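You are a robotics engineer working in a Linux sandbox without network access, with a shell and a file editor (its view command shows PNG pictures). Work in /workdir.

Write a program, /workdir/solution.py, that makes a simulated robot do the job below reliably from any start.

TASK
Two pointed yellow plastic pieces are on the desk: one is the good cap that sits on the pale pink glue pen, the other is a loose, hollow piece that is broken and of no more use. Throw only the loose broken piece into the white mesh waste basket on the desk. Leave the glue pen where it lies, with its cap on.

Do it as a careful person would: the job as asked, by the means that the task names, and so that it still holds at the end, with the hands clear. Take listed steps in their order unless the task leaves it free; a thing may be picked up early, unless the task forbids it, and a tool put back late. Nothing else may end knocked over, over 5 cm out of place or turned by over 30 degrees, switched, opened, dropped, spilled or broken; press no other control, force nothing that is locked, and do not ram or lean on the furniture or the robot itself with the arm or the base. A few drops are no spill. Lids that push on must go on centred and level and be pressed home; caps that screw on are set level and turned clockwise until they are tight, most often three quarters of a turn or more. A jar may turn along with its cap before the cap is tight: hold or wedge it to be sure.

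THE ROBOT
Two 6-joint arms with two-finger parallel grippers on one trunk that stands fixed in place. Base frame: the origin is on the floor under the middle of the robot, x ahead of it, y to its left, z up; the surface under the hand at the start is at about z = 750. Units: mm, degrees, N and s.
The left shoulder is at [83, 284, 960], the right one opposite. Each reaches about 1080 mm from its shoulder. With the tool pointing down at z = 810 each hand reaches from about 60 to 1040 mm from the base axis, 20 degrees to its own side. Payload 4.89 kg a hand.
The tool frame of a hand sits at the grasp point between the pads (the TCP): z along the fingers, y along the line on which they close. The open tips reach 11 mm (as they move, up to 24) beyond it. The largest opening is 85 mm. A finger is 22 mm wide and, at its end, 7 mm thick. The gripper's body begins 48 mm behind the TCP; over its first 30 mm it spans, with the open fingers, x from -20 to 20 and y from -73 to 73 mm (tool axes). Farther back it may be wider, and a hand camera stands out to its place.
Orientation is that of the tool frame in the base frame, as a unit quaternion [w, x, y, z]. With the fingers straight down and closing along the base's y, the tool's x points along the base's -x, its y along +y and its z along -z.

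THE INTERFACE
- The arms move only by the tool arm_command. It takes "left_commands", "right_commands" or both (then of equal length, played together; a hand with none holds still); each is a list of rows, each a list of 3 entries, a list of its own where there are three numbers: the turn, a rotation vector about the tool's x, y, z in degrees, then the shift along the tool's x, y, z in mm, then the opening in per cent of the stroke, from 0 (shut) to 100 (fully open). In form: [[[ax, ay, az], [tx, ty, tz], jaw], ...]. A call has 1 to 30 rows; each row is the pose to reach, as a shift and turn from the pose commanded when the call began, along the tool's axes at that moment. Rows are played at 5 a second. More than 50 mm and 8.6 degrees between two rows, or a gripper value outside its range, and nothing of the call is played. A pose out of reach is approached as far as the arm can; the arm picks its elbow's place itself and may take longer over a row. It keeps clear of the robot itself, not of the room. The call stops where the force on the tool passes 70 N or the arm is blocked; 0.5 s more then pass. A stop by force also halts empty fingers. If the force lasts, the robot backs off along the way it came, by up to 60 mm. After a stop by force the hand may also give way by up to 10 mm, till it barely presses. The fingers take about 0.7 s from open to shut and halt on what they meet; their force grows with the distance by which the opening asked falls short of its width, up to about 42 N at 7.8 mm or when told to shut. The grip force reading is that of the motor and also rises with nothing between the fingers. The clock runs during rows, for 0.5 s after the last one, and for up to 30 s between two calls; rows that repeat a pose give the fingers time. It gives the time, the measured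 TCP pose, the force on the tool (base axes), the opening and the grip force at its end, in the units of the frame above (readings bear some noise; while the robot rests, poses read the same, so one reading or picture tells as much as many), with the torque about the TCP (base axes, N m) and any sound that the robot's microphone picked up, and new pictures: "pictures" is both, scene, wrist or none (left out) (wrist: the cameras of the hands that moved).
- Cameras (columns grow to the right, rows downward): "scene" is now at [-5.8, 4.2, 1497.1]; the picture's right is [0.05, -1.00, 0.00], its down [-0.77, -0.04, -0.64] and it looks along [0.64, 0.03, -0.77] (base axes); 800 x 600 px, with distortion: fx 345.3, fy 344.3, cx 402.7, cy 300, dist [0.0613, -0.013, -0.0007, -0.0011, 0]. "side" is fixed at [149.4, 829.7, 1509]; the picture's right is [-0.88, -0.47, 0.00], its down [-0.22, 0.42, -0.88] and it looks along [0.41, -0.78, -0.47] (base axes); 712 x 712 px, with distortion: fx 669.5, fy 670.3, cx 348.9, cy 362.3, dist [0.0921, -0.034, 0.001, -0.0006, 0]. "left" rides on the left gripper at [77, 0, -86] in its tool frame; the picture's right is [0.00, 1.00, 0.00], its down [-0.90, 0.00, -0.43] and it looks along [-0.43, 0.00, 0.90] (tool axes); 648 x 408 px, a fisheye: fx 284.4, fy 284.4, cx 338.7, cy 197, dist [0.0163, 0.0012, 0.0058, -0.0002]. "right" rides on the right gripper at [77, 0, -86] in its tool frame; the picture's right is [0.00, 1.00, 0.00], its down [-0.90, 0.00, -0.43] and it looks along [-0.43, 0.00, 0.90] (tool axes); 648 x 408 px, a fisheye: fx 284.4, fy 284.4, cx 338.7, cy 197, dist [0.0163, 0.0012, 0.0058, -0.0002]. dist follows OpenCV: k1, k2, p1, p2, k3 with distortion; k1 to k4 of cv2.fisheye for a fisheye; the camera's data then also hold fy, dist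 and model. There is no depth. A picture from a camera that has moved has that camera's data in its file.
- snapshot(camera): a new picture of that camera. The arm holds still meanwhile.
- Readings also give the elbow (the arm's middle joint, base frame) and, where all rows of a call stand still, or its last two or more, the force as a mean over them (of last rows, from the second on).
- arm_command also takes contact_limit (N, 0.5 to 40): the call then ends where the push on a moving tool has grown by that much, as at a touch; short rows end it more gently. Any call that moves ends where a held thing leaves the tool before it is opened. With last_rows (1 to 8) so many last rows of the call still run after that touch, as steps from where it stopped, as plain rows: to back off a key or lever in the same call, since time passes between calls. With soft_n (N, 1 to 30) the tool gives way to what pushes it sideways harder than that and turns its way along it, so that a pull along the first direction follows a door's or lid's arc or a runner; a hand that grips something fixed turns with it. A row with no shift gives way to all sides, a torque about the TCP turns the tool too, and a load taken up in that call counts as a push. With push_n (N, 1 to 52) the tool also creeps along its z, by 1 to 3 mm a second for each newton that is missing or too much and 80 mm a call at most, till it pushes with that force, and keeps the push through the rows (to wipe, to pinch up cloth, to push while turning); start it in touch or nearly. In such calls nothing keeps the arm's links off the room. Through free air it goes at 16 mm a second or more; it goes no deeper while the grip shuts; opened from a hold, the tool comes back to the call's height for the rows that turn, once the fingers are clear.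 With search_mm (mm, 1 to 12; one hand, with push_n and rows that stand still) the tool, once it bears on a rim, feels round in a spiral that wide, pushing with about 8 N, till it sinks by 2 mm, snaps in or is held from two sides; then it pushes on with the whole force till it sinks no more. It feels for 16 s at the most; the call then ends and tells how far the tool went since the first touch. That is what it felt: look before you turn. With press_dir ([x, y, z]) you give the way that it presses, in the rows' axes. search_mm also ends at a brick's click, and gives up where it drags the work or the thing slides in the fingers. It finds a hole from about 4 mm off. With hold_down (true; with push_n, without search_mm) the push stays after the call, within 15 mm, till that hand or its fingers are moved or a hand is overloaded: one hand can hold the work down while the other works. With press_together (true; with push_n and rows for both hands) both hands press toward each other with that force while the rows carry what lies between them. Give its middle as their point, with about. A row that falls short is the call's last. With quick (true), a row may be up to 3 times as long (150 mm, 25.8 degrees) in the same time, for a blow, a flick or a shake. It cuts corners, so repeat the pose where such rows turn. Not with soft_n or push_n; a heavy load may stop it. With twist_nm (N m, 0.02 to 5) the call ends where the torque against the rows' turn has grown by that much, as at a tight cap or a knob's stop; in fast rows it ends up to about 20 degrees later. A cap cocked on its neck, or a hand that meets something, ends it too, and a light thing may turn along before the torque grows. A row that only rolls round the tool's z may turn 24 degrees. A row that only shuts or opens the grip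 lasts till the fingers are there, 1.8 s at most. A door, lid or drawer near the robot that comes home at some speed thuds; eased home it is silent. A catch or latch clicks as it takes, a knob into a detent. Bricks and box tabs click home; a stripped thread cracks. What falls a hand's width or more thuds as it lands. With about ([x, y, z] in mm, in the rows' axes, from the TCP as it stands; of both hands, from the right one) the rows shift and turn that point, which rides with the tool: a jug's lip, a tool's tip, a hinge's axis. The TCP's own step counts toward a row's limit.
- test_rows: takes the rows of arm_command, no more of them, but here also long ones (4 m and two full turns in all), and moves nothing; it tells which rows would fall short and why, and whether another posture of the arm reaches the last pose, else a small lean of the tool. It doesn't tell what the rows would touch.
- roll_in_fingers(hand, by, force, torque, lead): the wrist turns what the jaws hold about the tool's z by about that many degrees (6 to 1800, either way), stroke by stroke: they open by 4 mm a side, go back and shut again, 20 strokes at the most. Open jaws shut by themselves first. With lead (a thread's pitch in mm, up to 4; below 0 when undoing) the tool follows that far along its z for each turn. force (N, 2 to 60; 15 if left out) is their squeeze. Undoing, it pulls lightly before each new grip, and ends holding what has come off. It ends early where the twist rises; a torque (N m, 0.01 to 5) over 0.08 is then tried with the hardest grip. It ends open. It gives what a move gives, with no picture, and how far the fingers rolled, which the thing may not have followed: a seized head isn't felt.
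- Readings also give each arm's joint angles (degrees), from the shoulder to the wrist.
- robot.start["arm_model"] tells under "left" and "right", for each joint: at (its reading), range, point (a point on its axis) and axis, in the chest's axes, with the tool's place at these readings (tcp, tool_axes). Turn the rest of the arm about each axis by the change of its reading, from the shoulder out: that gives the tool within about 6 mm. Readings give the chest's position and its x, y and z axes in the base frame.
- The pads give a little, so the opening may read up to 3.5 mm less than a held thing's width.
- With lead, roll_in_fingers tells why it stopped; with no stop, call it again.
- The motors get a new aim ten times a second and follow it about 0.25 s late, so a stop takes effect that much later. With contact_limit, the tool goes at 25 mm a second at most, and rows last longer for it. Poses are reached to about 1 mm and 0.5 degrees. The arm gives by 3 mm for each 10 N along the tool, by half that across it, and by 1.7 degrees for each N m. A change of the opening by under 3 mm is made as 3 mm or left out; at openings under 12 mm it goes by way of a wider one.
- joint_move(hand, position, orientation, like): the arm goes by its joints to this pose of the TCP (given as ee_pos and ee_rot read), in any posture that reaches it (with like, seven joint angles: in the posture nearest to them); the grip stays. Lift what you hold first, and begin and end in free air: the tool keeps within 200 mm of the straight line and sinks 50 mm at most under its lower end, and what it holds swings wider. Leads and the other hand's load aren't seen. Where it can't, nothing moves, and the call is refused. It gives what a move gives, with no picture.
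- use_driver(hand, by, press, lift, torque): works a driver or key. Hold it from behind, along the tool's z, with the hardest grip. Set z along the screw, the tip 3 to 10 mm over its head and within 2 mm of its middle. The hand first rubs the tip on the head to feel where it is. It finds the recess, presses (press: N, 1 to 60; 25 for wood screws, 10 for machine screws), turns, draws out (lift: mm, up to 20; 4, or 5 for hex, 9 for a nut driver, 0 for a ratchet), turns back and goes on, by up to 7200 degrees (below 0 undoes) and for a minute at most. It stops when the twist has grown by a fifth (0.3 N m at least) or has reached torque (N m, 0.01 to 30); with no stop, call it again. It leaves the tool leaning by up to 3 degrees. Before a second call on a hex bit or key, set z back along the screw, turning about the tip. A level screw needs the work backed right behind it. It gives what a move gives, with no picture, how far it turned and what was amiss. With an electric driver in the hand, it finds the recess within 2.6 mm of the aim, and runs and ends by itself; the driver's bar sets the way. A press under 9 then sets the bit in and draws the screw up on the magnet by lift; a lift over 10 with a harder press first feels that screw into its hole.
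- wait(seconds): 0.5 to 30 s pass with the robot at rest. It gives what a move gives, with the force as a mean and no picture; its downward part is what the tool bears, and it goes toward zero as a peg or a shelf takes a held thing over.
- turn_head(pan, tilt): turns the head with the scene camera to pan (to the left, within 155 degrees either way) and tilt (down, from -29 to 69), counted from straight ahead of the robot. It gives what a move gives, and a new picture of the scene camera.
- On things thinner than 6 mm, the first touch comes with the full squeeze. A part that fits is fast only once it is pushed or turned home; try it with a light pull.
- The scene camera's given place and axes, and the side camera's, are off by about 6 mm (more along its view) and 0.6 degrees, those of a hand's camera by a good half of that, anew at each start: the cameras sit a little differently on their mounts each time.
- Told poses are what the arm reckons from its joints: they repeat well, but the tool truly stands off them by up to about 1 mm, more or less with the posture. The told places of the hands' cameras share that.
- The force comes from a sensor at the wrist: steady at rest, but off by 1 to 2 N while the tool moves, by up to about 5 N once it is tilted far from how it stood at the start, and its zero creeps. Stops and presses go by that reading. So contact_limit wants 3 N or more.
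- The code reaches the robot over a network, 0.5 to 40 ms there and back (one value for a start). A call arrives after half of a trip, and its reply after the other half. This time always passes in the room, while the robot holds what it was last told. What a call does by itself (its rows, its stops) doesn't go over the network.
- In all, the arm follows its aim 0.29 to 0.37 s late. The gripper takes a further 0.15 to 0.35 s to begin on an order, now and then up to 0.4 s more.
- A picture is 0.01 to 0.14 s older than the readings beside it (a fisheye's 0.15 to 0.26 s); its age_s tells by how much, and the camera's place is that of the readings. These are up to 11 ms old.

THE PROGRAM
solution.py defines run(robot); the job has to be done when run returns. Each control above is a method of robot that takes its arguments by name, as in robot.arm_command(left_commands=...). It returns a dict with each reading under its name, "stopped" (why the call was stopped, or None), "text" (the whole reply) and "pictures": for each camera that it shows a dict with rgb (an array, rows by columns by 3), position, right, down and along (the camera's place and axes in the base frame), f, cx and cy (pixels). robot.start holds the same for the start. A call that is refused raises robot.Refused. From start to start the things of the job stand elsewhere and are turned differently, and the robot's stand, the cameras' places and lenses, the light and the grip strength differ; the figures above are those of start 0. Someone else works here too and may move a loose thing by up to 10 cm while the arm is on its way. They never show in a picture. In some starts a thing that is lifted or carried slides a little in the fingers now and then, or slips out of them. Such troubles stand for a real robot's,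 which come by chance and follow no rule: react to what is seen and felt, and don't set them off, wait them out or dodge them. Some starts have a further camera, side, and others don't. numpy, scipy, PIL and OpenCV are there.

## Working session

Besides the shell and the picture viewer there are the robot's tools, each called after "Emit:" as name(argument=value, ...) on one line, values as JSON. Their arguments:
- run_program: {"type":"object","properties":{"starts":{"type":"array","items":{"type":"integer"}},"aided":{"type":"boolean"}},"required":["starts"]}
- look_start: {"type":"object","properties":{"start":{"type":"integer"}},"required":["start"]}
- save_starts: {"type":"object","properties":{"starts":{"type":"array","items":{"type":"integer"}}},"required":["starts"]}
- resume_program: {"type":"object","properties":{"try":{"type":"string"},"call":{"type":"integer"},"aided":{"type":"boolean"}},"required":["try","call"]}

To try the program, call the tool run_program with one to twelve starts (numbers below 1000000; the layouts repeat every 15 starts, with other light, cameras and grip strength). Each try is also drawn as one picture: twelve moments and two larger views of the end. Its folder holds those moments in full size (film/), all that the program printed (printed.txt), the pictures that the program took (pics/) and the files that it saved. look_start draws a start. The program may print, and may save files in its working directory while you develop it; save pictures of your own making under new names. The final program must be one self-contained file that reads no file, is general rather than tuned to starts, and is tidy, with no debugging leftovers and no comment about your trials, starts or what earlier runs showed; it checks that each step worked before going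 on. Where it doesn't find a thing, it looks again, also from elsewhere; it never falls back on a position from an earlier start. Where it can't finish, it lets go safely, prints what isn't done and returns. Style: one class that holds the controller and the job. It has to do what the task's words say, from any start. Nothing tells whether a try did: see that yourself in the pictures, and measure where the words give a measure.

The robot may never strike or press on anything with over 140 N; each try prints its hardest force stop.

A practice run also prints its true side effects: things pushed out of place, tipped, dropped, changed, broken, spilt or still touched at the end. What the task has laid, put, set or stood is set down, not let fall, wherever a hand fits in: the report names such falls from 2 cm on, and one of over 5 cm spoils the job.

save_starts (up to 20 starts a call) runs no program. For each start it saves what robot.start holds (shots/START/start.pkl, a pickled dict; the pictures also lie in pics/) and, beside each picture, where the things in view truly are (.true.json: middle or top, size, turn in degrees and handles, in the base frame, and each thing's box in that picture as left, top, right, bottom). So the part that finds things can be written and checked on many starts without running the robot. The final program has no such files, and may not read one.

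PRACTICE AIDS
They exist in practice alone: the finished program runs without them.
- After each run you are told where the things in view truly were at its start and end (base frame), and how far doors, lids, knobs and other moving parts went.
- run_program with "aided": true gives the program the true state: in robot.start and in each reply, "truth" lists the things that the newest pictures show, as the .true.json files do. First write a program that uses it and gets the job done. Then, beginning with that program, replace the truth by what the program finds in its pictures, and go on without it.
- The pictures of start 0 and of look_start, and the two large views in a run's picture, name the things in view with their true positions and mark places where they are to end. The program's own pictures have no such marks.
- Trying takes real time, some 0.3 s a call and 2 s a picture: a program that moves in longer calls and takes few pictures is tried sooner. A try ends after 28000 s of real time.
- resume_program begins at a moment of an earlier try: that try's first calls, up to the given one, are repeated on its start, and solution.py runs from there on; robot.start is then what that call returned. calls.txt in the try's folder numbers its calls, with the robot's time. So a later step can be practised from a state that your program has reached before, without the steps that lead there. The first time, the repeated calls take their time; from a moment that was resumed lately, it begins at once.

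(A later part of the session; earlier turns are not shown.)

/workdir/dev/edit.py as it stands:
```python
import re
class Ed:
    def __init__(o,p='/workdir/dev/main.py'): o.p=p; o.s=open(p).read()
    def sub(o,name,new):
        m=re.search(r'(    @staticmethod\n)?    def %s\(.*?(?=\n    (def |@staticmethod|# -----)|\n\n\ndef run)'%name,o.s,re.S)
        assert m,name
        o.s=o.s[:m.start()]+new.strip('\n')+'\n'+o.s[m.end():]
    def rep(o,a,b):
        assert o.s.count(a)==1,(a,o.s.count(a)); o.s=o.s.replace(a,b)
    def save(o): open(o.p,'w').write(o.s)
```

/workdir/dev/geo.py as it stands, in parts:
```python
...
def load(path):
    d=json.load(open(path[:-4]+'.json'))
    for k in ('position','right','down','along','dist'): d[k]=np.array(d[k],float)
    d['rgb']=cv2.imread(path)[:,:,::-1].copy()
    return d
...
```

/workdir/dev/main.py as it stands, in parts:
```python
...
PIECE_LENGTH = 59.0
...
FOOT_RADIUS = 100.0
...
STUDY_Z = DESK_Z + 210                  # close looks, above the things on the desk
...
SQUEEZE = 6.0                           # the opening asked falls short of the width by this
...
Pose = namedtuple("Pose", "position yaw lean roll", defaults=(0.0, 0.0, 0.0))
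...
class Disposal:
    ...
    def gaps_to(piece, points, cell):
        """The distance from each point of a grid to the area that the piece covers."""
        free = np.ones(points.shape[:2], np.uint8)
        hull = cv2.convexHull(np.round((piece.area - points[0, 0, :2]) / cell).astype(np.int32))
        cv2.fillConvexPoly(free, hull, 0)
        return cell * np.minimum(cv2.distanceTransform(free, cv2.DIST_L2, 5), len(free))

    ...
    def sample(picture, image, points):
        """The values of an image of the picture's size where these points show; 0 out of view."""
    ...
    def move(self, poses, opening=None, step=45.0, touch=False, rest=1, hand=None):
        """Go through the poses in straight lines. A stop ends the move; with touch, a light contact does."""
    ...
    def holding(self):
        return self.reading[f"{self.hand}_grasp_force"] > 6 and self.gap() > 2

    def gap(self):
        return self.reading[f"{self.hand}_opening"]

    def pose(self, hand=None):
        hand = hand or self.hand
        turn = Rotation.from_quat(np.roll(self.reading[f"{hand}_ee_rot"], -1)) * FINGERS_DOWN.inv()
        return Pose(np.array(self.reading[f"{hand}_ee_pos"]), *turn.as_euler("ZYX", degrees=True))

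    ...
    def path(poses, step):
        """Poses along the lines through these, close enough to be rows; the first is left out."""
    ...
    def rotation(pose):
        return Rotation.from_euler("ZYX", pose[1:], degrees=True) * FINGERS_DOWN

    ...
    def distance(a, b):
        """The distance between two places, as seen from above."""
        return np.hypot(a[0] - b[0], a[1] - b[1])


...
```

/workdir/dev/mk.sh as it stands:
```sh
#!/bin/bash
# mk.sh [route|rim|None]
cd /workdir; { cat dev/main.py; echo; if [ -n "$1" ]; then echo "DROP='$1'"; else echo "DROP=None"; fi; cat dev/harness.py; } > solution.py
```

```bash
cd /workdir && for s in 58 59 61; do echo == $s; grep -E "find_basket|plan_grasp|DROPPED|close_on" runs/018_start$s/log.txt | sed 's/find_basket -> //; s/plan_grasp -> Grasp//; s/close_on -> //' | tr -s ' ' | uniq | tr -d '\n' | sed 's/DROPPED/\nDROP/g'; echo; done; awk '/DROPPED/{n++} n==1||n==3' runs/018_start58/log.txt | grep -v loose_piece | cut -c1-120 | head -70
```

```text
== 58
 [414. -80.]  ([771.7 287.3 750. ] yaw 36 lean 0 open 65.9 w 58.4)  False  ([754.1 293.3 750. ] yaw -48 lean 0 open 24.3 w 16.8)  True  
DROP [418. -92.]  [420. -94.]  [418. -96.]  ([397.4 43.7 753.1] yaw -83 lean -20 open 26.4 w 16.4)  True  
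DROP [414. -96.]  [416. -98.]  [ 414. -102.]  ([580.7 27.7 750. ] yaw -126 lean 0 open 68.4 w 58.4)  True  
DROP [ 412. -100.]  [ 412. -102.]  [ 412. -106.]  ([459.5 21.4 754.5] yaw -147 lean -30 open 34.5 w 24.5)  True  
DROP [ 410. -108.]  [ 410. -112.]  ([536.6 94.4 750. ] yaw 6 lean 0 open 30.5 w 20.5)  True  
DROP [ 410. -108.]  [ 410. -114.]  ([452.5 20.5 753.1] yaw -102 lean -20 open 26.7 w 16.7)  False  [ 410. -108.]  [ 410. -114.]  ([440.5 30.7 753.1] yaw -87 lean -20 open 26.9 w 16.9)  True  [ 410. -108.]  [ 410. -112.]  ([507.5 81.2 750. ] yaw 13 lean 0 open 30.6 w 20.6)  True  [ 410. -112.]  [ 410. -108.] 
== 59
 [418. -38.]  ([771. 389.2 750. ] yaw 35 lean 0 open 66.0 w 58.5)  ([758.2 347.6 750. ] yaw -55 lean 0 open 30.7 w 20.7)  True  
DROP [420. -36.]  [420. -38.]  [418. -38.]  ([546.6 48.3 753.1] yaw -104 lean -20 open 27.6 w 17.6)  False  [420. -36.]  [420. -38.]  [418. -38.]  ([542.9 65.7 751.6] yaw -113 lean -10 open 27.4 w 17.4)  True  
DROP [412. -52.]  ([483.5 73.2 753.1] yaw -143 lean -20 open 29.0 w 19.0)  True  
DROP [412. -52.]  [410. -52.]  ([522.4 39.4 753.1] yaw -159 lean -20 open 32.7 w 22.7)  False  [412. -52.]  [410. -52.]  ([533.3 51.5 752.1] yaw -128 lean -10 open 22.1 w 14.6)  False  [412. -52.]  ([513.4 28. 756. ] yaw -129 lean -30 open 19.5 w 9.5)  True  
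DROP [412. -52.]  [410. -52.]  ([484.4 69.2 754.4] yaw -122 lean -20 open 26.5 w 16.5)  True  
DROP [412. -52.]  [410. -52.]  ([622. 102.9 751.3] yaw -83 lean 0 open 19.7 w 9.7)  True  [412. -52.] 
== 61
 [434. -62.]  ([770.3 337.7 750. ] yaw 35 lean 0 open 66.1 w 58.6)  True  
DROP [432. -64.]  [432. -62.]  ([588.5 228.7 750. ] yaw -13 lean 0 open 68.7 w 58.7)  True  
DROP [432. -64.]  [430. -62.]  ([525.6 11.6 754.5] yaw -131 lean -30 open 68.6 w 58.6)  [432. -64.]  [430. -64.]  [430. -62.]  ([576.7 21. 753.1] yaw -132 lean -20 open 68.9 w 58.9)  True  
DROP [430. -64.]  [430. -62.]  ([533.6 -14.9 754.5] yaw -150 lean -30 open 68.3 w 58.3)  True  
DROP [430. -64.]  [432. -64.]  ([534.5 -20.7 755.8] yaw -144 lean -40 open 68.3 w 58.3)  False  [428. -68.]  [426. -68.]  [428. -66.]  ([529.9 -18.4 755.8] yaw -141 lean -40 open 66.3 w 58.8)  True  
DROP [424. -70.]  ([395.4 63. 754.5] yaw -112 lean -30 open 41.0 w 31.0)  True  [426. -70.]  [424. -68.]  [424. -70.] 
  DROPPED
    #41 137.7 left [395.5, 167.5, 960.1] 24.0 0.0   
    #42 143.2 left [490.6, -80.2, 1110.9] 85.2 0.1   
   find_basket -> [418. -92.] 
    #45 145.0 left [465.1, -61.7, 1111.1] 85.2 0.1   
   find_basket -> [420. -94.] 
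   lies_in_basket -> False ([398.0, 52.0, 754.0], -84.0, 0)
    #48 147.6 left [369.6, 54.4, 1111.0] 85.2 0.0   
   search -> Piece([396.5  48.5 754. ] ang -83 L 58.6 pink 0.00) 
   find_basket -> [418. -96.] 
    #53 151.3 left [360.0, 77.9, 1110.9] 85.2 0.1 T  
    #54 158.2 left [349.4, 100.1, 960.4] 85.2 0.0 T  
    #56 162.1 left [275.3, 93.5, 959.7] 85.2 0.1 T  
    #58 167.8 left [363.5, 174.1, 959.8] 85.2 0.0 T  
   study -> Piece([396.6  50.7 754. ] ang -83 L 61.0 pink 0.00) ([398.0, 52.0, 754.0], -84.0, 0)
  crowding 0.4 mount [-1.2 -1.1 -4.5]
   plan_grasp -> Grasp([397.4  43.7 753.1] yaw -83 lean -20 open 26.4 w 16.4) 
    #60 173.1 left [388.6, 118.4, 960.1] 85.2 0.2 T  
    #61 179.6 left [393.4, 71.2, 827.5] 26.8 0.0 T  
    #63 183.0 left [396.9, 51.6, 775.9] 26.8 0.0 T stopped in row 14 (left hand): the force on the tool changed b 
   yellow_share -> 0.94 
    #65 184.1 left [396.9, 51.7, 776.6] 26.8 0.1   
    #66 186.2 left [396.9, 51.8, 776.6] 16.8 23.7   
    #67 187.6 left [394.4, 71.0, 828.2] 16.8 23.6   
   yellow_share -> 0.74 
   close_on -> True 
   pick_up -> True 
    #69 189.3 left [387.8, 118.0, 960.9] 16.0 20.9   
    #70 192.4 left [596.9, 77.1, 959.0] 16.0 21.1   
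    #71 200.8 left [507.9, 19.0, 807.2] 16.0 20.6 T stopped in row 14 (left hand): the force on the tool changed b 
    #72 204.2 left [596.4, 77.5, 959.3] 16.0 20.6   
    #73 206.3 left [596.5, 77.4, 959.4] 22.8 0.0   ['heard: thud']
  DROPPED
    #105 279.7 left [543.9, 104.8, 960.8] 66.0 0.0   
    #106 285.8 left [507.1, -67.9, 1109.8] 85.2 0.0   
    #107 287.4 left [491.3, -101.5, 1111.7] 85.2 0.1   
   find_basket -> [ 412. -100.] 
    #110 289.4 left [459.1, -70.6, 1110.6] 85.2 0.0   
   find_basket -> [ 412. -102.] 
   lies_in_basket -> False ([448.0, 20.0, 753.0], 13.0, 178)
    #113 291.5 left [441.0, 32.0, 1111.3] 85.2 0.1   
    #115 293.4 left [651.0, 89.6, 1111.3] 85.2 0.1   
    #117 295.5 left [402.2, 132.0, 1111.3] 85.2 0.0   
   search -> Piece([448.6  17.4 754. ] ang 13 L 59.1 pink 0.00) 
   find_basket -> [ 412. -106.] 
    #122 304.6 left [468.5, 84.9, 959.9] 85.2 0.1 T  
    #124 308.5 left [423.8, 144.6, 959.7] 85.2 0.1 T  
    #126 314.2 left [538.5, 110.7, 960.7] 85.2 0.0 T  
   study -> Piece([448.6  21.7 754. ] ang 13 L 58.7 pink 0.00) ([448.0, 20.0, 753.0], 13.0, 178)
  crowding 0.2 mount [-1.3 -0.9 -4.2]
   plan_grasp -> Grasp([459.5  21.4 754.5] yaw -147 lean -30 open 34.5 w 24.5) 
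    #128 320.6 left [559.2, 86.8, 960.0] 85.2 0.1 T  
    #129 327.8 left [492.1, 43.8, 822.1] 34.8 0.1 T  
    #131 331.2 left [469.1, 27.7, 775.2] 34.8 0.3 T stopped in row 14 (left hand): the force on the tool changed b 
   yellow_share -> 0.92 
    #133 332.3 left [470.2, 28.0, 776.2] 34.8 0.1   
    #134 334.6 left [469.8, 28.7, 776.9] 20.5 17.6   
    #135 336.0 left [469.8, 28.7, 776.8] 20.5 22.5   
    #136 337.4 left [492.6, 43.1, 824.5] 20.5 22.3   
   yellow_share -> 0.62 
   close_on -> True 
   pick_up -> True 
    #138 339.1 left [557.1, 87.3, 959.3] 20.5 21.8   
    #139 340.7 left [485.5, 113.0, 959.3] 13.5 0.2  stopped in row 5 (left hand): the held thing left the tool; th ['hea
    #140 349.2 left [405.1, 38.8, 804.6] 13.5 0.2 T  
    #141 351.0 left [405.1, 38.8, 804.6] 20.5 0.1   
```

```bash
cd /workdir && awk 'length>120{print FILENAME":"FNR": "$0}' dev/main.py; python3 -m pyflakes dev/main.py 2>&1 | head; grep -n "#" dev/main.py | grep -v "# ----"
```

```text
dev/main.py:271:             choices = ([Pose(np.append(piece.middle[:2], STUDY_Z) + self.rotation(Pose(None, yaw)).apply([back + x, y, 0]), yaw)
dev/main.py:442:                 outer, inner = (self.sample(picture, light, pose.position + (points + step * normals - errors[:, None]) @ turn)
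dev/main.py:507:         near = [piece for piece in pieces if self.distance(piece.middle, self.cap.middle) < (120 if piece.barrel > 0.7 else 12)]
dev/main.py:523:         labels, _ = ndimage.label(ndimage.binary_fill_holes(ndimage.binary_opening(yellow, iterations=int(1.5 / cell) or 1)))
dev/main.py:576:         own = (self.gaps_to(piece, points, cell) < 3) | (np.linalg.norm(points[..., :2] - self.basket, axis=2) < FOOT_RADIUS)
dev/main.py:667:             self.reading = self.robot.arm_command(**{f"{hand}_commands": rows + rows[-1:] * rest}, pictures="none", **limits)
python3.13: No module named pyflakes
13:# The things of the job.
16:PIECE_Z = DESK_Z + 4                    # middle of the piece when it lies flat
18:RIM_EDGES = (122.0, 130.0)              # inner and outer radius of the basket's rim
21:# The robot.
24:ARM_FOOT = np.array([60.0, 420.0, 960.0])   # where the left arm's first two axes meet
25:ARM_REACH = 1030.0                      # from there to the desk, with the tool leaning outward
26:ARM_LINK = 408.0                        # upper arm and forearm are both about this long
28:CAMERA_OUT = 77.0                       # hand camera, along the tool's x
29:# Steps in which its true place is sought, in tool axes: right, down and, twice as long, along its view.
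32:# The way of working.
33:TRAVEL_Z = RIM_Z + 75                   # the hand passes over the basket at this height
34:STUDY_Z = DESK_Z + 210                  # close looks, above the things on the desk
36:HOVER = 55.0                            # last look, this far short of the grasp
37:SQUEEZE = 6.0                           # the opening asked falls short of the width by this
41:# A hand's pose: yaw turns it about the vertical, lean about the line on which the fingers close,
42:# roll tips that line out of the level.
45:# A pointed yellow thing: axis runs from its tip to its wide end, area holds the points that it
46:# covers, barrel tells how much a pink pen barrel seems to join the wide end (0 to 1).
48:# tips is the point midway between the ends of the fingers.
149:        if abs(grasp.lean) <= 10:               # a slanting view is too inexact to aim by
160:        # The tips move outward as the fingers close.
306:            piece = piece._replace(tip=flat.tip)    # on edge, it still rests on its tip
497:            # The cap may be half hidden, or touch the loose piece: leave out where it was.
```

```bash
cd /workdir && python3 - <<'EOF'
import sys; sys.path.insert(0,'/workdir/dev')
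from edit import Ed
e=Ed()
e.rep('''        for back in range(0, 201, 50):
            choices = ([Pose(np.append(piece.middle[:2], STUDY_Z) + self.rotation(Pose(None, yaw)).apply([back + x, y, 0]), yaw)
                        for x, y in ((-30, 0), (15, -60), (15, 60))] for yaw in yaws)
''','''        over = np.append(piece.middle[:2], STUDY_Z)
        for back in range(0, 201, 50):
            choices = ([Pose(over + self.rotation(Pose(over, yaw)).apply([back + x, y, 0]), yaw)
                        for x, y in ((-30, 0), (15, -60), (15, 60))] for yaw in yaws)
''')
e.rep('''                outer, inner = (self.sample(picture, light, pose.position + (points + step * normals - errors[:, None]) @ turn)
                                for step in (0.6, -0.6))
''','''                outline = pose.position + (points - errors[:, None]) @ turn
                outer, inner = (self.sample(picture, light, outline + step * normals @ turn) for step in (0.6, -0.6))
''')
e.rep('''        near = [piece for piece in pieces if self.distance(piece.middle, self.cap.middle) < (120 if piece.barrel > 0.7 else 12)]
''','''        near = [piece for piece in pieces
                if self.distance(piece.middle, self.cap.middle) < (120 if piece.barrel > 0.7 else 12)]
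''')
e.rep('''        labels, _ = ndimage.label(ndimage.binary_fill_holes(ndimage.binary_opening(yellow, iterations=int(1.5 / cell) or 1)))
''','''        yellow = ndimage.binary_opening(yellow, iterations=int(1.5 / cell) or 1)
        labels, _ = ndimage.label(ndimage.binary_fill_holes(yellow))
''')
e.rep('''        own = (self.gaps_to(piece, points, cell) < 3) | (np.linalg.norm(points[..., :2] - self.basket, axis=2) < FOOT_RADIUS)
''','''        own = self.gaps_to(piece, points, cell) < 3
        own |= np.linalg.norm(points[..., :2] - self.basket, axis=2) < FOOT_RADIUS
''')
e.rep('''            self.reading = self.robot.arm_command(**{f"{hand}_commands": rows + rows[-1:] * rest}, pictures="none", **limits)
''','''            rows += rows[-1:] * rest
            self.reading = self.robot.arm_command(**{f"{hand}_commands": rows}, pictures="none", **limits)
''')
e.rep('''        narrowest = PIECE_LENGTH - 4 if grasp.width > PIECE_LENGTH - 4 else 3
        for _ in range(5):
            self.move([self.pose()], max(min(self.gap(), grasp.width) - SQUEEZE, 0), rest=3)
            if self.gap() < narrowest or self.holding() and self.gap() - self.opening[self.hand] > SQUEEZE / 2:
                break
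        if not self.holding() or self.gap() > grasp.width + 5:
''','''        if not self.grip(grasp.width):
''')
e.rep('''    def throw(self):
''','''    def grip(self, width):
        """Close in steps till something of about that width, or less, is held firmly. False if nothing is."""
        narrowest = PIECE_LENGTH - 4 if width > PIECE_LENGTH - 4 else 3
        for _ in range(5):
            self.move([self.pose()], max(min(self.gap(), width) - SQUEEZE, 0), rest=3)
            firm = self.holding() and self.gap() - self.opening[self.hand] > SQUEEZE / 2
            if firm or self.gap() < narrowest:
                break
        return self.holding() and self.gap() < width + 5

    def throw(self):
''')
e.save()
EOF
awk 'length>120{print FILENAME":"FNR": "$0}' dev/main.py; cp dev/main.py solution.py; python3 -c "import solution"; wc -l solution.py
```

```text
788 solution.py
```

Emit:
run_program(starts=[105,106,107,108,109,110,111,112])

```text
start 105: the program ran to its end; ended at 67 s after 34 calls; force stops 0; side effects: none; picture: runs/019_start105/film.png
truly, at the start (base frame, mm): empty tool sheath middle [816.0, 338.0, 754.0], turned -55.0 degrees; waste paper basket middle [474.0, 44.0, 895.0], turned 88.0 degrees; glue pen middle [848.0, 350.0, 757.0], turned -147.0 degrees
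truly, at the end (base frame, mm): empty tool sheath middle [468.0, 43.0, 758.0], turned -84.0 degrees; waste paper basket middle [474.0, 44.0, 895.0], turned 88.0 degrees; glue pen middle [848.0, 350.0, 757.0], turned -147.0 degrees; bottle lid middle [1001.0, 338.0, 916.0], turned -90.0 degrees; tape runner middle [728.0, 378.0, 761.0], turned -93.0 degrees; double-sided tape roll middle [788.0, 228.0, 756.0], turned -90.0 degrees; brayer roller middle [675.0, 205.0, 758.0], turned -90.0 degrees; glue pen cap middle [877.0, 307.0, 757.0], turned -147.0 degrees; foam tape roll middle [917.0, 354.0, 771.0], turned -50.0 degrees; drink bottle middle [1001.0, 338.0, 830.0], turned -90.0 degrees; dotted washi tape strip middle [859.0, 396.0, 750.0], its own corners [[843.0, 406.0, 750.0], [841.0, 391.0, 750.0], [875.0, 386.0, 750.0], [877.0, 401.0, 750.0]], 100% lying open; brayer drum middle [675.0, 135.0, 763.0], turned to -0.0 degrees (shut 0.0, open 360.0); word label die-cut middle [805.0, 465.0, 750.0], turned -90.0 degrees; net rosette middle [799.0, 130.0, 754.0], turned -90.0 degrees; washi tape strip middle [774.0, 127.0, 750.0], its own corners [[767.0, 158.0, 750.0], [766.0, 96.0, 750.0], [781.0, 96.0, 750.0], [782.0, 158.0, 750.0]], 100% lying open; style card middle [894.0, 184.0, 750.0], turned -90.0 degrees
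truly, parts that move: brayer drum turns from 0 (shut) to 360 (open) degrees: -0 at the start, -0 to -0 on the way, -0 at the end; album cover turns from 0 (shut) to 186 (open) degrees: -0 at the start, -0 to -0 on the way, -0 at the end; tape runner roller turns from 0 (shut) to 360 (open) degrees: -0 at the start, -0 to -0 on the way, -0 at the end; tweezer leg turns from 0 (shut) to 3 (open) degrees: -0 at the start, -0 to -0 on the way, -0 at the end
Done: the loose piece is in the basket, and the glue pen has its cap on.

start 106: the program ran to its end; ended at 100 s after 48 calls; force stops 0; side effects: none; picture: runs/019_start106/film.png
truly, at the start (base frame, mm): empty tool sheath middle [766.0, 338.0, 754.0], turned -55.0 degrees; waste paper basket middle [434.0, -61.0, 895.0], turned -78.0 degrees; glue pen middle [798.0, 350.0, 757.0], turned -147.0 degrees
truly, at the end (base frame, mm): empty tool sheath middle [485.0, -40.0, 761.0], turned 16.0 degrees; waste paper basket middle [434.0, -61.0, 895.0], turned -78.0 degrees; glue pen middle [798.0, 350.0, 757.0], turned -147.0 degrees; bottle lid middle [951.0, 338.0, 916.0], turned -90.0 degrees; drink bottle middle [951.0, 338.0, 830.0], turned -90.0 degrees; glue pen cap middle [827.0, 307.0, 757.0], turned -147.0 degrees; foam tape roll middle [867.0, 354.0, 771.0], turned -50.0 degrees; double-sided tape roll middle [738.0, 228.0, 756.0], turned -90.0 degrees; tape runner middle [678.0, 378.0, 761.0], turned -93.0 degrees; dotted washi tape strip middle [809.0, 396.0, 750.0], its own corners [[793.0, 406.0, 750.0], [791.0, 391.0, 750.0], [825.0, 386.0, 750.0], [827.0, 401.0, 750.0]], 100% lying open; brayer roller middle [625.0, 205.0, 758.0], turned -90.0 degrees; floral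 card middle [870.0, 219.0, 751.0], its own corners [[834.0, 271.0, 751.0], [810.0, 199.0, 751.0], [906.0, 166.0, 751.0], [931.0, 239.0, 751.0]], 100% lying open; style card middle [844.0, 184.0, 750.0], turned -90.0 degrees; lace strip middle [845.0, 173.0, 751.0], its own corners [[803.0, 202.0, 751.0], [797.0, 179.0, 751.0], [886.0, 145.0, 751.0], [893.0, 168.0, 751.0]], 100% lying open; word label die-cut middle [755.0, 465.0, 750.0], turned -90.0 degrees; net rosette middle [749.0, 130.0, 754.0], turned -90.0 degrees
truly, parts that move: tape runner roller turns from 0 (shut) to 360 (open) degrees: -0 at the start, -0 to -0 on the way, -0 at the end; tweezer leg turns from 0 (shut) to 3 (open) degrees: -0 at the start, -0 to -0 on the way, -0 at the end; brayer drum turns from 0 (shut) to 360 (open) degrees: -0 at the start, -0 to -0 on the way, -0 at the end; album ring half turns from 0 (shut) to 100 (open) degrees: 0 at the start, 0 to 0 on the way, 0 at the end
Done: the loose piece is in the basket, and the glue pen has its cap on.

start 107: the program ran to its end; ended at 344 s after 156 calls; force stops 0; side effects: none; picture: runs/019_start107/film.png
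truly, at the start (base frame, mm): empty tool sheath middle [766.0, 338.0, 754.0], turned -55.0 degrees; waste paper basket middle [413.0, -60.0, 895.0], turned -3.0 degrees; glue pen middle [798.0, 350.0, 757.0], turned -147.0 degrees
truly, at the end (base frame, mm): empty tool sheath middle [407.0, 11.0, 757.0], turned -115.0 degrees; waste paper basket middle [413.0, -61.0, 895.0], turned -3.0 degrees; glue pen middle [799.0, 350.0, 757.0], turned 34.0 degrees; bottle lid middle [952.0, 337.0, 916.0], turned -90.0 degrees; drink bottle middle [952.0, 337.0, 830.0], turned -90.0 degrees; glue pen cap middle [828.0, 307.0, 757.0], turned 35.0 degrees; foam tape roll middle [867.0, 354.0, 771.0], turned -50.0 degrees; tape runner middle [678.0, 378.0, 761.0], turned -93.0 degrees; double-sided tape roll middle [738.0, 228.0, 756.0], turned -90.0 degrees; dotted washi tape strip middle [809.0, 396.0, 750.0], its own corners [[794.0, 406.0, 750.0], [791.0, 391.0, 750.0], [825.0, 386.0, 750.0], [827.0, 401.0, 750.0]], 100% lying open; tape runner roller middle [623.0, 381.0, 761.0], turned to -0.0 degrees (shut 0.0, open 360.0); brayer roller middle [625.0, 205.0, 758.0], turned -90.0 degrees; floral card middle [870.0, 218.0, 751.0], its own corners [[834.0, 271.0, 751.0], [810.0, 198.0, 751.0], [906.0, 166.0, 751.0], [931.0, 238.0, 751.0]], 100% lying open; style card middle [844.0, 184.0, 750.0], turned -90.0 degrees; word label die-cut middle [755.0, 465.0, 750.0], turned -90.0 degrees; lace strip middle [845.0, 173.0, 751.0], its own corners [[803.0, 202.0, 751.0], [797.0, 179.0, 751.0], [886.0, 145.0, 751.0], [893.0, 168.0, 751.0]], 100% lying open
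truly, parts that move: tape runner roller turns from 0 (shut) to 360 (open) degrees: -0 at the start, -0 to -0 on the way, -0 at the end; brayer drum turns from 0 (shut) to 360 (open) degrees: -0 at the start, -0 to 0.2 on the way, -0 at the end; tweezer leg turns from 0 (shut) to 3 (open) degrees: -0 at the start, -0 to -0 on the way, -0 at the end; album ring half turns from 0 (shut) to 100 (open) degrees: 0 at the start, 0 to 0 on the way, 0 at the end
Done: the loose piece is in the basket, and the glue pen has its cap on.

start 108: the program ran to its end; ended at 65 s after 34 calls; force stops 0; side effects: none; picture: runs/019_start108/film.png
truly, at the start (base frame, mm): empty tool sheath middle [766.0, 288.0, 754.0], turned -55.0 degrees; waste paper basket middle [420.0, -53.0, 895.0], turned -11.0 degrees; glue pen middle [798.0, 300.0, 757.0], turned -147.0 degrees
truly, at the end (base frame, mm): empty tool sheath middle [420.0, -47.0, 761.0], turned -116.0 degrees; waste paper basket middle [420.0, -53.0, 895.0], turned -11.0 degrees; glue pen middle [798.0, 300.0, 757.0], turned -147.0 degrees; bottle lid middle [952.0, 287.0, 916.0], turned -90.0 degrees; drink bottle middle [952.0, 287.0, 830.0], turned -90.0 degrees; glue pen cap middle [827.0, 256.0, 757.0], turned -147.0 degrees; foam tape roll middle [867.0, 304.0, 771.0], turned -50.0 degrees; tape runner middle [678.0, 328.0, 761.0], turned -93.0 degrees; double-sided tape roll middle [738.0, 178.0, 756.0], turned -90.0 degrees; dotted washi tape strip middle [809.0, 346.0, 750.0], its own corners [[793.0, 356.0, 750.0], [791.0, 341.0, 750.0], [825.0, 336.0, 750.0], [827.0, 351.0, 750.0]], 100% lying open; brayer roller middle [625.0, 155.0, 758.0], turned -90.0 degrees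; floral card middle [870.0, 168.0, 751.0], its own corners [[834.0, 221.0, 751.0], [810.0, 148.0, 751.0], [906.0, 116.0, 751.0], [931.0, 188.0, 751.0]], 100% lying open; style card middle [844.0, 134.0, 750.0], turned -90.0 degrees; word label die-cut middle [755.0, 415.0, 750.0], turned -90.0 degrees; lace strip middle [845.0, 123.0, 751.0], its own corners [[803.0, 152.0, 751.0], [797.0, 129.0, 751.0], [886.0, 95.0, 751.0], [893.0, 118.0, 751.0]], 100% lying open; net rosette middle [749.0, 80.0, 754.0], turned -90.0 degrees
truly, parts that move: tape runner roller turns from 0 (shut) to 360 (open) degrees: -0 at the start, -0 to -0 on the way, -0 at the end; brayer drum turns from 0 (shut) to 360 (open) degrees: -0 at the start, -0 to -0 on the way, -0 at the end; tweezer leg turns from 0 (shut) to 3 (open) degrees: -0 at the start, -0 to -0 on the way, -0 at the end; album ring half turns from 0 (shut) to 100 (open) degrees: 0 at the start, 0 to 0 on the way, 0 at the end
Done: the loose piece is in the basket, and the glue pen has its cap on.

start 109: the program ran to its end; ended at 65 s after 34 calls; force stops 0; side effects: none; picture: runs/019_start109/film.png
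truly, at the start (base frame, mm): empty tool sheath middle [766.0, 388.0, 754.0], turned -55.0 degrees; waste paper basket middle [420.0, 4.0, 895.0], turned -79.0 degrees; glue pen middle [798.0, 400.0, 757.0], turned -147.0 degrees
truly, at the end (base frame, mm): empty tool sheath middle [391.0, -8.0, 761.0], turned -59.0 degrees; waste paper basket middle [420.0, 4.0, 895.0], turned -79.0 degrees; glue pen middle [798.0, 400.0, 757.0], turned -147.0 degrees; bottle lid middle [952.0, 387.0, 916.0], turned -90.0 degrees; drink bottle middle [952.0, 387.0, 830.0], turned -90.0 degrees; glue pen cap middle [827.0, 356.0, 757.0], turned -147.0 degrees; foam tape roll middle [867.0, 404.0, 771.0], turned -50.0 degrees; double-sided tape roll middle [738.0, 278.0, 756.0], turned -90.0 degrees; tape runner middle [678.0, 428.0, 761.0], turned -93.0 degrees; dotted washi tape strip middle [809.0, 446.0, 750.0], its own corners [[794.0, 456.0, 750.0], [791.0, 441.0, 750.0], [825.0, 436.0, 750.0], [827.0, 451.0, 750.0]], 100% lying open; brayer roller middle [625.0, 255.0, 758.0], turned -90.0 degrees; floral card middle [870.0, 268.0, 751.0], its own corners [[834.0, 321.0, 751.0], [810.0, 248.0, 751.0], [907.0, 216.0, 751.0], [931.0, 288.0, 751.0]], 100% lying open; style card middle [844.0, 234.0, 750.0], turned -90.0 degrees; lace strip middle [845.0, 223.0, 751.0], its own corners [[803.0, 252.0, 751.0], [797.0, 229.0, 751.0], [886.0, 195.0, 751.0], [893.0, 218.0, 751.0]], 100% lying open; word label die-cut middle [755.0, 515.0, 750.0], turned -90.0 degrees; net rosette middle [749.0, 180.0, 754.0], turned -90.0 degrees
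truly, parts that move: tape runner roller turns from 0 (shut) to 360 (open) degrees: -0 at the start, -0 to -0 on the way, -0 at the end; tweezer leg turns from 0 (shut) to 3 (open) degrees: -0 at the start, -0 to -0 on the way, -0 at the end; brayer drum turns from 0 (shut) to 360 (open) degrees: -0 at the start, -0 to -0 on the way, -0 at the end; album ring half turns from 0 (shut) to 100 (open) degrees: 0 at the start, 0 to 0 on the way, 0 at the end
Done: the loose piece is in the basket, and the glue pen has its cap on.

start 110: the program ran to its end; ended at 65 s after 34 calls; force stops 0; side effects: none; picture: runs/019_start110/film.png
truly, at the start (base frame, mm): empty tool sheath middle [766.0, 338.0, 754.0], turned -55.0 degrees; waste paper basket middle [429.0, -122.0, 895.0], turned -173.0 degrees; glue pen middle [798.0, 350.0, 757.0], turned -147.0 degrees
truly, at the end (base frame, mm): empty tool sheath middle [428.0, -135.0, 758.0], turned -70.0 degrees; waste paper basket middle [429.0, -122.0, 895.0], turned -173.0 degrees; glue pen middle [798.0, 350.0, 757.0], turned -147.0 degrees; bottle lid middle [952.0, 337.0, 916.0], turned -90.0 degrees; drink bottle middle [952.0, 337.0, 830.0], turned -90.0 degrees; glue pen cap middle [827.0, 306.0, 757.0], turned -147.0 degrees; foam tape roll middle [867.0, 354.0, 771.0], turned -50.0 degrees; tape runner middle [678.0, 378.0, 761.0], turned -93.0 degrees; double-sided tape roll middle [738.0, 228.0, 756.0], turned -90.0 degrees; dotted washi tape strip middle [809.0, 396.0, 750.0], its own corners [[794.0, 406.0, 750.0], [791.0, 391.0, 750.0], [825.0, 386.0, 750.0], [827.0, 401.0, 750.0]], 100% lying open; brayer roller middle [625.0, 205.0, 758.0], turned -90.0 degrees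; floral card middle [870.0, 218.0, 751.0], its own corners [[834.0, 271.0, 751.0], [810.0, 198.0, 751.0], [906.0, 166.0, 751.0], [931.0, 238.0, 751.0]], 100% lying open; style card middle [844.0, 184.0, 750.0], turned -90.0 degrees; word label die-cut middle [755.0, 465.0, 750.0], turned -90.0 degrees; lace strip middle [845.0, 173.0, 751.0], its own corners [[803.0, 202.0, 751.0], [797.0, 179.0, 751.0], [886.0, 145.0, 751.0], [893.0, 168.0, 751.0]], 100% lying open; net rosette middle [749.0, 130.0, 754.0], turned -90.0 degrees
truly, parts that move: album cover turns from 0 (shut) to 186 (open) degrees: -0 at the start, -0 to -0 on the way, -0 at the end; tape runner roller turns from 0 (shut) to 360 (open) degrees: -0 at the start, -0 to -0 on the way, -0 at the end; tweezer leg turns from 0 (shut) to 3 (open) degrees: -0 at the start, -0 to -0 on the way, -0 at the end; album ring half turns from 0 (shut) to 100 (open) degrees: 0 at the start, 0 to 0 on the way, 0 at the end; brayer drum turns from 0 (shut) to 360 (open) degrees: -0 at the start, -0 to -0 on the way, -0 at the end
Done: the loose piece is in the basket, and the glue pen has its cap on.

start 111: the program ran to its end; ended at 101 s after 48 calls; force stops 0; side effects: none; picture: runs/019_start111/film.png
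truly, at the start (base frame, mm): empty tool sheath middle [816.0, 388.0, 754.0], turned -55.0 degrees; waste paper basket middle [471.0, -92.0, 895.0], turned -5.0 degrees; glue pen middle [848.0, 400.0, 757.0], turned -147.0 degrees
truly, at the end (base frame, mm): empty tool sheath middle [519.0, -64.0, 761.0], turned -75.0 degrees; waste paper basket middle [471.0, -92.0, 895.0], turned -5.0 degrees; glue pen middle [848.0, 400.0, 757.0], turned -147.0 degrees; bottle lid middle [1002.0, 387.0, 916.0], turned -90.0 degrees; tape runner middle [728.0, 428.0, 761.0], turned -93.0 degrees; double-sided tape roll middle [788.0, 278.0, 756.0], turned -90.0 degrees; brayer roller middle [675.0, 255.0, 758.0], turned -90.0 degrees; glue pen cap middle [877.0, 356.0, 757.0], turned -147.0 degrees; foam tape roll middle [917.0, 404.0, 771.0], turned -50.0 degrees; drink bottle middle [1002.0, 387.0, 830.0], turned -90.0 degrees; dotted washi tape strip middle [859.0, 446.0, 750.0], its own corners [[844.0, 456.0, 750.0], [841.0, 441.0, 750.0], [875.0, 436.0, 750.0], [877.0, 451.0, 750.0]], 100% lying open; brayer drum middle [675.0, 185.0, 763.0], turned to -0.0 degrees (shut 0.0, open 360.0); word label die-cut middle [805.0, 515.0, 750.0], turned -90.0 degrees; net rosette middle [799.0, 180.0, 754.0], turned -90.0 degrees; washi tape strip middle [774.0, 176.0, 750.0], its own corners [[767.0, 208.0, 750.0], [766.0, 146.0, 750.0], [781.0, 145.0, 750.0], [782.0, 207.0, 750.0]], 100% lying open; cellophane sleeve middle [851.0, 515.0, 750.0], its own corners [[801.0, 573.0, 750.0], [787.0, 474.0, 750.0], [901.0, 458.0, 750.0], [915.0, 557.0, 750.0]], 100% lying open
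truly, parts that move: brayer drum turns from 0 (shut) to 360 (open) degrees: -0 at the start, -0 to -0 on the way, -0 at the end; album cover turns from 0 (shut) to 186 (open) degrees: -0 at the start, -0 to -0 on the way, -0 at the end; tape runner roller turns from 0 (shut) to 360 (open) degrees: -0 at the start, -0 to -0 on the way, -0 at the end; album ring half turns from 0 (shut) to 100 (open) degrees: 0 at the start, 0 to 0 on the way, 0 at the end; tweezer leg turns from 0 (shut) to 3 (open) degrees: -0 at the start, -0 to -0 on the way, -0 at the end
Done: the loose piece is in the basket, and the glue pen has its cap on.

start 112: the program ran to its end; ended at 65 s after 34 calls; force stops 0; side effects: none; picture: runs/019_start112/film.png
truly, at the start (base frame, mm): empty tool sheath middle [766.0, 338.0, 754.0], turned -55.0 degrees; waste paper basket middle [431.0, 10.0, 895.0], turned -87.0 degrees; glue pen middle [798.0, 350.0, 757.0], turned -147.0 degrees
truly, at the end (base frame, mm): empty tool sheath middle [420.0, 7.0, 758.0], turned -64.0 degrees; waste paper basket middle [431.0, 10.0, 895.0], turned -87.0 degrees; glue pen middle [798.0, 350.0, 757.0], turned -147.0 degrees; bottle lid middle [952.0, 337.0, 916.0], turned -90.0 degrees; drink bottle middle [952.0, 337.0, 830.0], turned -90.0 degrees; glue pen cap middle [827.0, 306.0, 757.0], turned -147.0 degrees; foam tape roll middle [867.0, 354.0, 771.0], turned -50.0 degrees; double-sided tape roll middle [738.0, 228.0, 756.0], turned -90.0 degrees; tape runner middle [678.0, 378.0, 761.0], turned -93.0 degrees; dotted washi tape strip middle [809.0, 396.0, 750.0], its own corners [[794.0, 406.0, 750.0], [791.0, 391.0, 750.0], [825.0, 386.0, 750.0], [827.0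, 401.0, 750.0]], 100% lying open; brayer roller middle [625.0, 205.0, 758.0], turned -90.0 degrees; floral card middle [870.0, 218.0, 751.0], its own corners [[834.0, 271.0, 751.0], [810.0, 198.0, 751.0], [906.0, 166.0, 751.0], [931.0, 238.0, 751.0]], 100% lying open; style card middle [844.0, 184.0, 750.0], turned -90.0 degrees; lace strip middle [845.0, 173.0, 751.0], its own corners [[803.0, 202.0, 751.0], [797.0, 179.0, 751.0], [886.0, 145.0, 751.0], [893.0, 168.0, 751.0]], 100% lying open; word label die-cut middle [755.0, 465.0, 750.0], turned -90.0 degrees; net rosette middle [749.0, 130.0, 754.0], turned -90.0 degrees
truly, parts that move: album cover turns from 0 (shut) to 186 (open) degrees: -0 at the start, -0 to -0 on the way, -0 at the end; tape runner roller turns from 0 (shut) to 360 (open) degrees: -0 at the start, -0 to -0 on the way, -0 at the end; brayer drum turns from 0 (shut) to 360 (open) degrees: -0 at the start, -0 to -0 on the way, -0 at the end; tweezer leg turns from 0 (shut) to 3 (open) degrees: -0 at the start, -0 to -0 on the way, -0 at the end
Done: the loose piece is in the basket, and the glue pen has its cap on.
```

View /workdir/runs/019_start107/film.png

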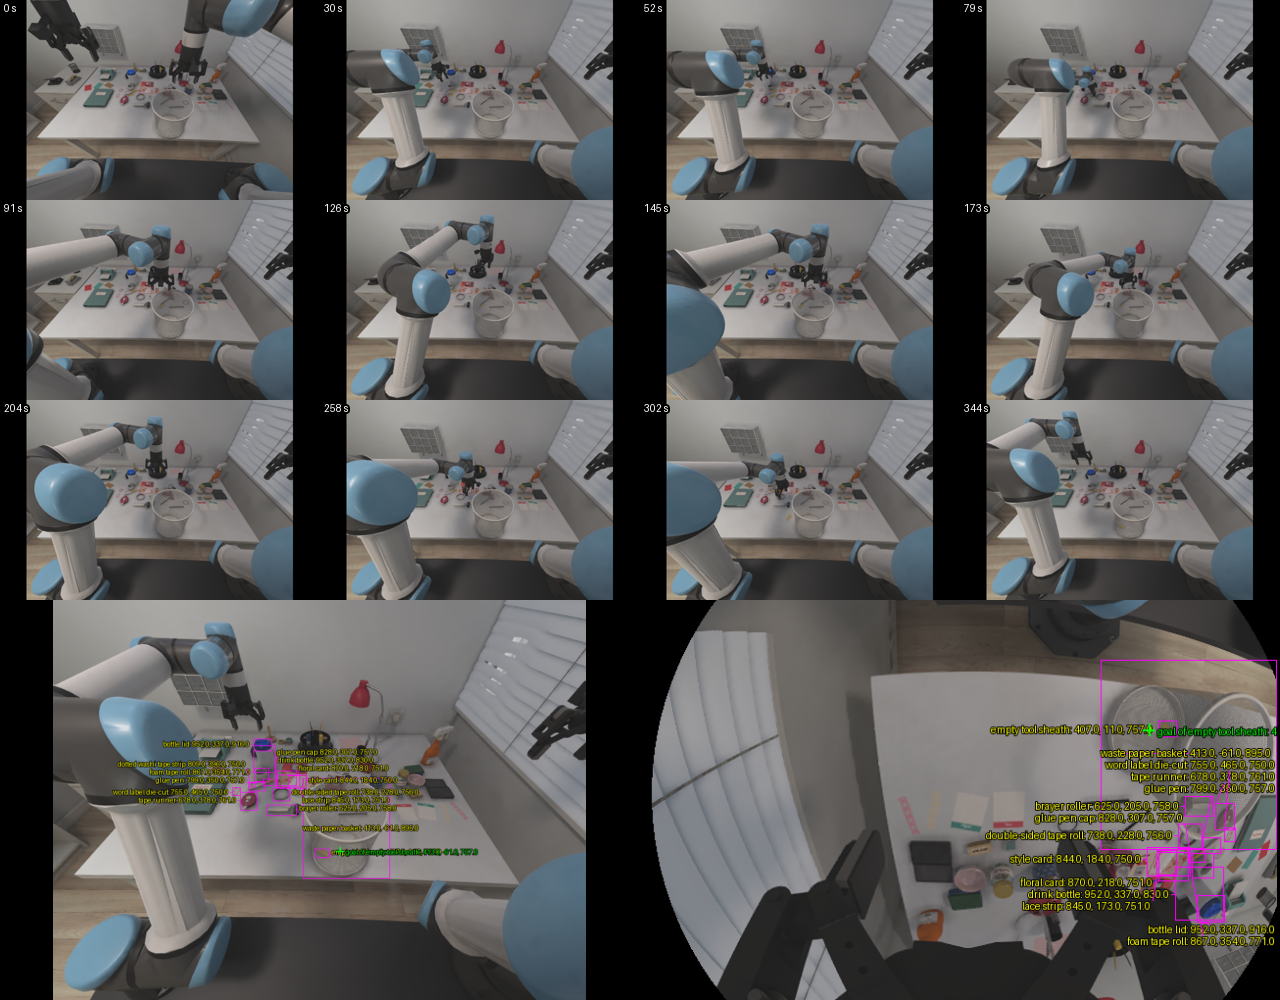

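```bash
cd /workdir && ls runs/019_start107 runs/019_start107/pics | head -20; ls runs/019_start107/pics/*.png | wc -l; python3 - <<'EOF'
import json,glob
for s in (107,106,111):
    out=[]
    for f in sorted(glob.glob(f'runs/019_start{s}/pics/*_left.json')):
        j=json.load(open(f)); out.append(f.split('/')[-1][:3]+':'+','.join('%.0f'%v for v in j['position']))
    print(s,' '.join(out))
EOF
```

```text
runs/019_start107:
calls.txt
film
film.png
pics
printed.txt
solution.py

runs/019_start107/pics:
000_left.json
000_left.png
000_right.json
000_right.png
000_scene.json
000_scene.png
000_side.json
000_side.png
004_left.json
004_left.png
007_left.json
75
107 000:291,300,1413 004:673,298,1195 007:731,305,1044 009:729,230,1044 012:658,327,1044 017:769,272,924 022:669,331,1195 025:708,287,1044 027:704,212,1045 030:638,312,1044 035:713,363,913 037:714,365,857 042:714,365,913 047:412,-62,1195 050:383,-28,1195 053:383,13,1196 055:383,12,1196 062:656,50,1045 064:640,123,1044 067:731,45,1044 076:412,-62,1195 079:382,-30,1194 082:526,13,1196 084:526,13,1196 089:674,25,1044 091:696,99,1044 094:736,-16,1044 099:591,-25,918 102:586,-33,864 106:593,-25,920 111:556,46,1195 113:556,46,1195 116:638,48,1044 119:669,-21,1044 121:564,35,1044 125:575,132,913 129:560,87,1195 131:560,88,1195 134:638,48,1044 136:671,-20,1044 139:564,35,1044 142:624,22,906 145:624,21,850 149:624,21,907 152:559,89,1195 154:559,89,1195 157:527,206,1044 159:489,270,1045 162:600,224,1044 165:523,186,906 167:524,186,850 172:524,186,908 176:335,-64,1195 182:412,-64,1196 185:672,308,1196
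106 000:312,272,1370 004:673,313,1195 007:726,305,1045 009:724,229,1045 012:654,327,1043 016:710,295,907 018:709,294,852 022:664,331,1196 025:716,281,1044 027:711,206,1044 030:646,308,1044 034:724,358,912 036:724,360,858 041:724,360,914 046:354,-63,1195 051:355,-64,1075 057:431,-62,1196 060:674,304,1196
111 000:303,284,1382 004:673,356,1195 007:780,360,1046 009:779,286,1045 012:708,383,1045 016:760,344,906 018:758,344,852 022:673,389,1195 025:754,340,1045 027:752,266,1044 030:682,362,1045 034:756,416,913 036:758,417,859 041:758,417,915 046:397,-96,1194 051:395,-96,1077 057:474,-95,1196 060:672,356,1196
```

```bash
cd /workdir && python3 - <<'EOF'
import cv2,numpy as np
ks='017 035 037 042 055 062 084 089 099 102 106 116 125 134 142 145 149 157 167 172'.split()
ims=[]
for k in ks:
    im=cv2.imread(f'runs/019_start107/pics/{k}_left.png')[40:370,140:540].copy()
    cv2.putText(im,k,(5,25),0,.8,(0,0,255),2); ims.append(im)
cv2.imwrite('/tmp/m.png',np.vstack([np.hstack(ims[i:i+5]) for i in range(0,20,5)]))
EOF
```

```text
(no output)
```

View /tmp/m.png

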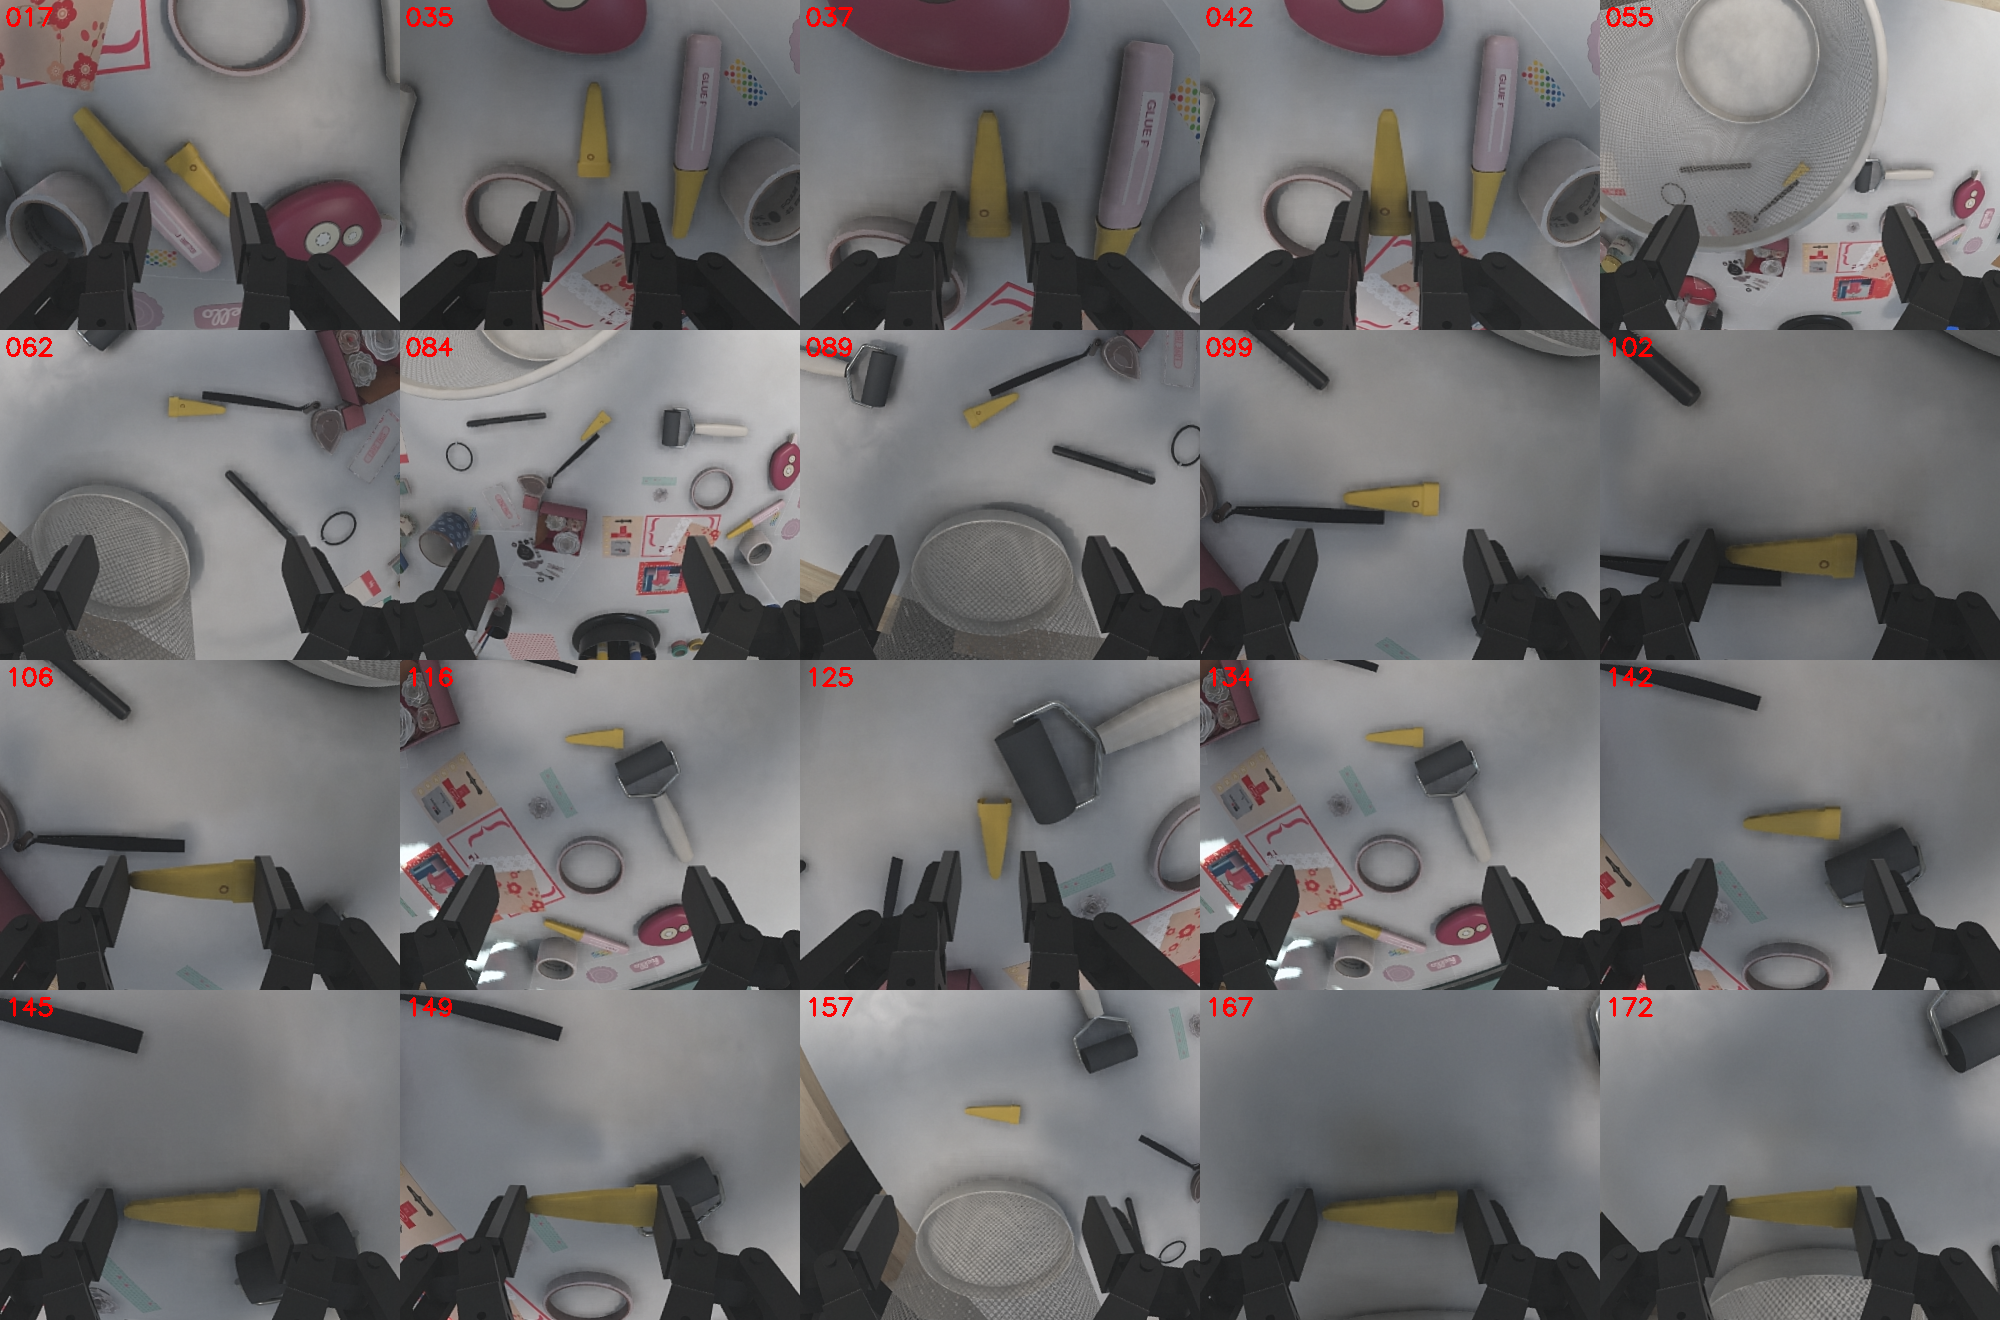

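```bash
cd /workdir && dev/mk.sh
```

```text
(no output)
```

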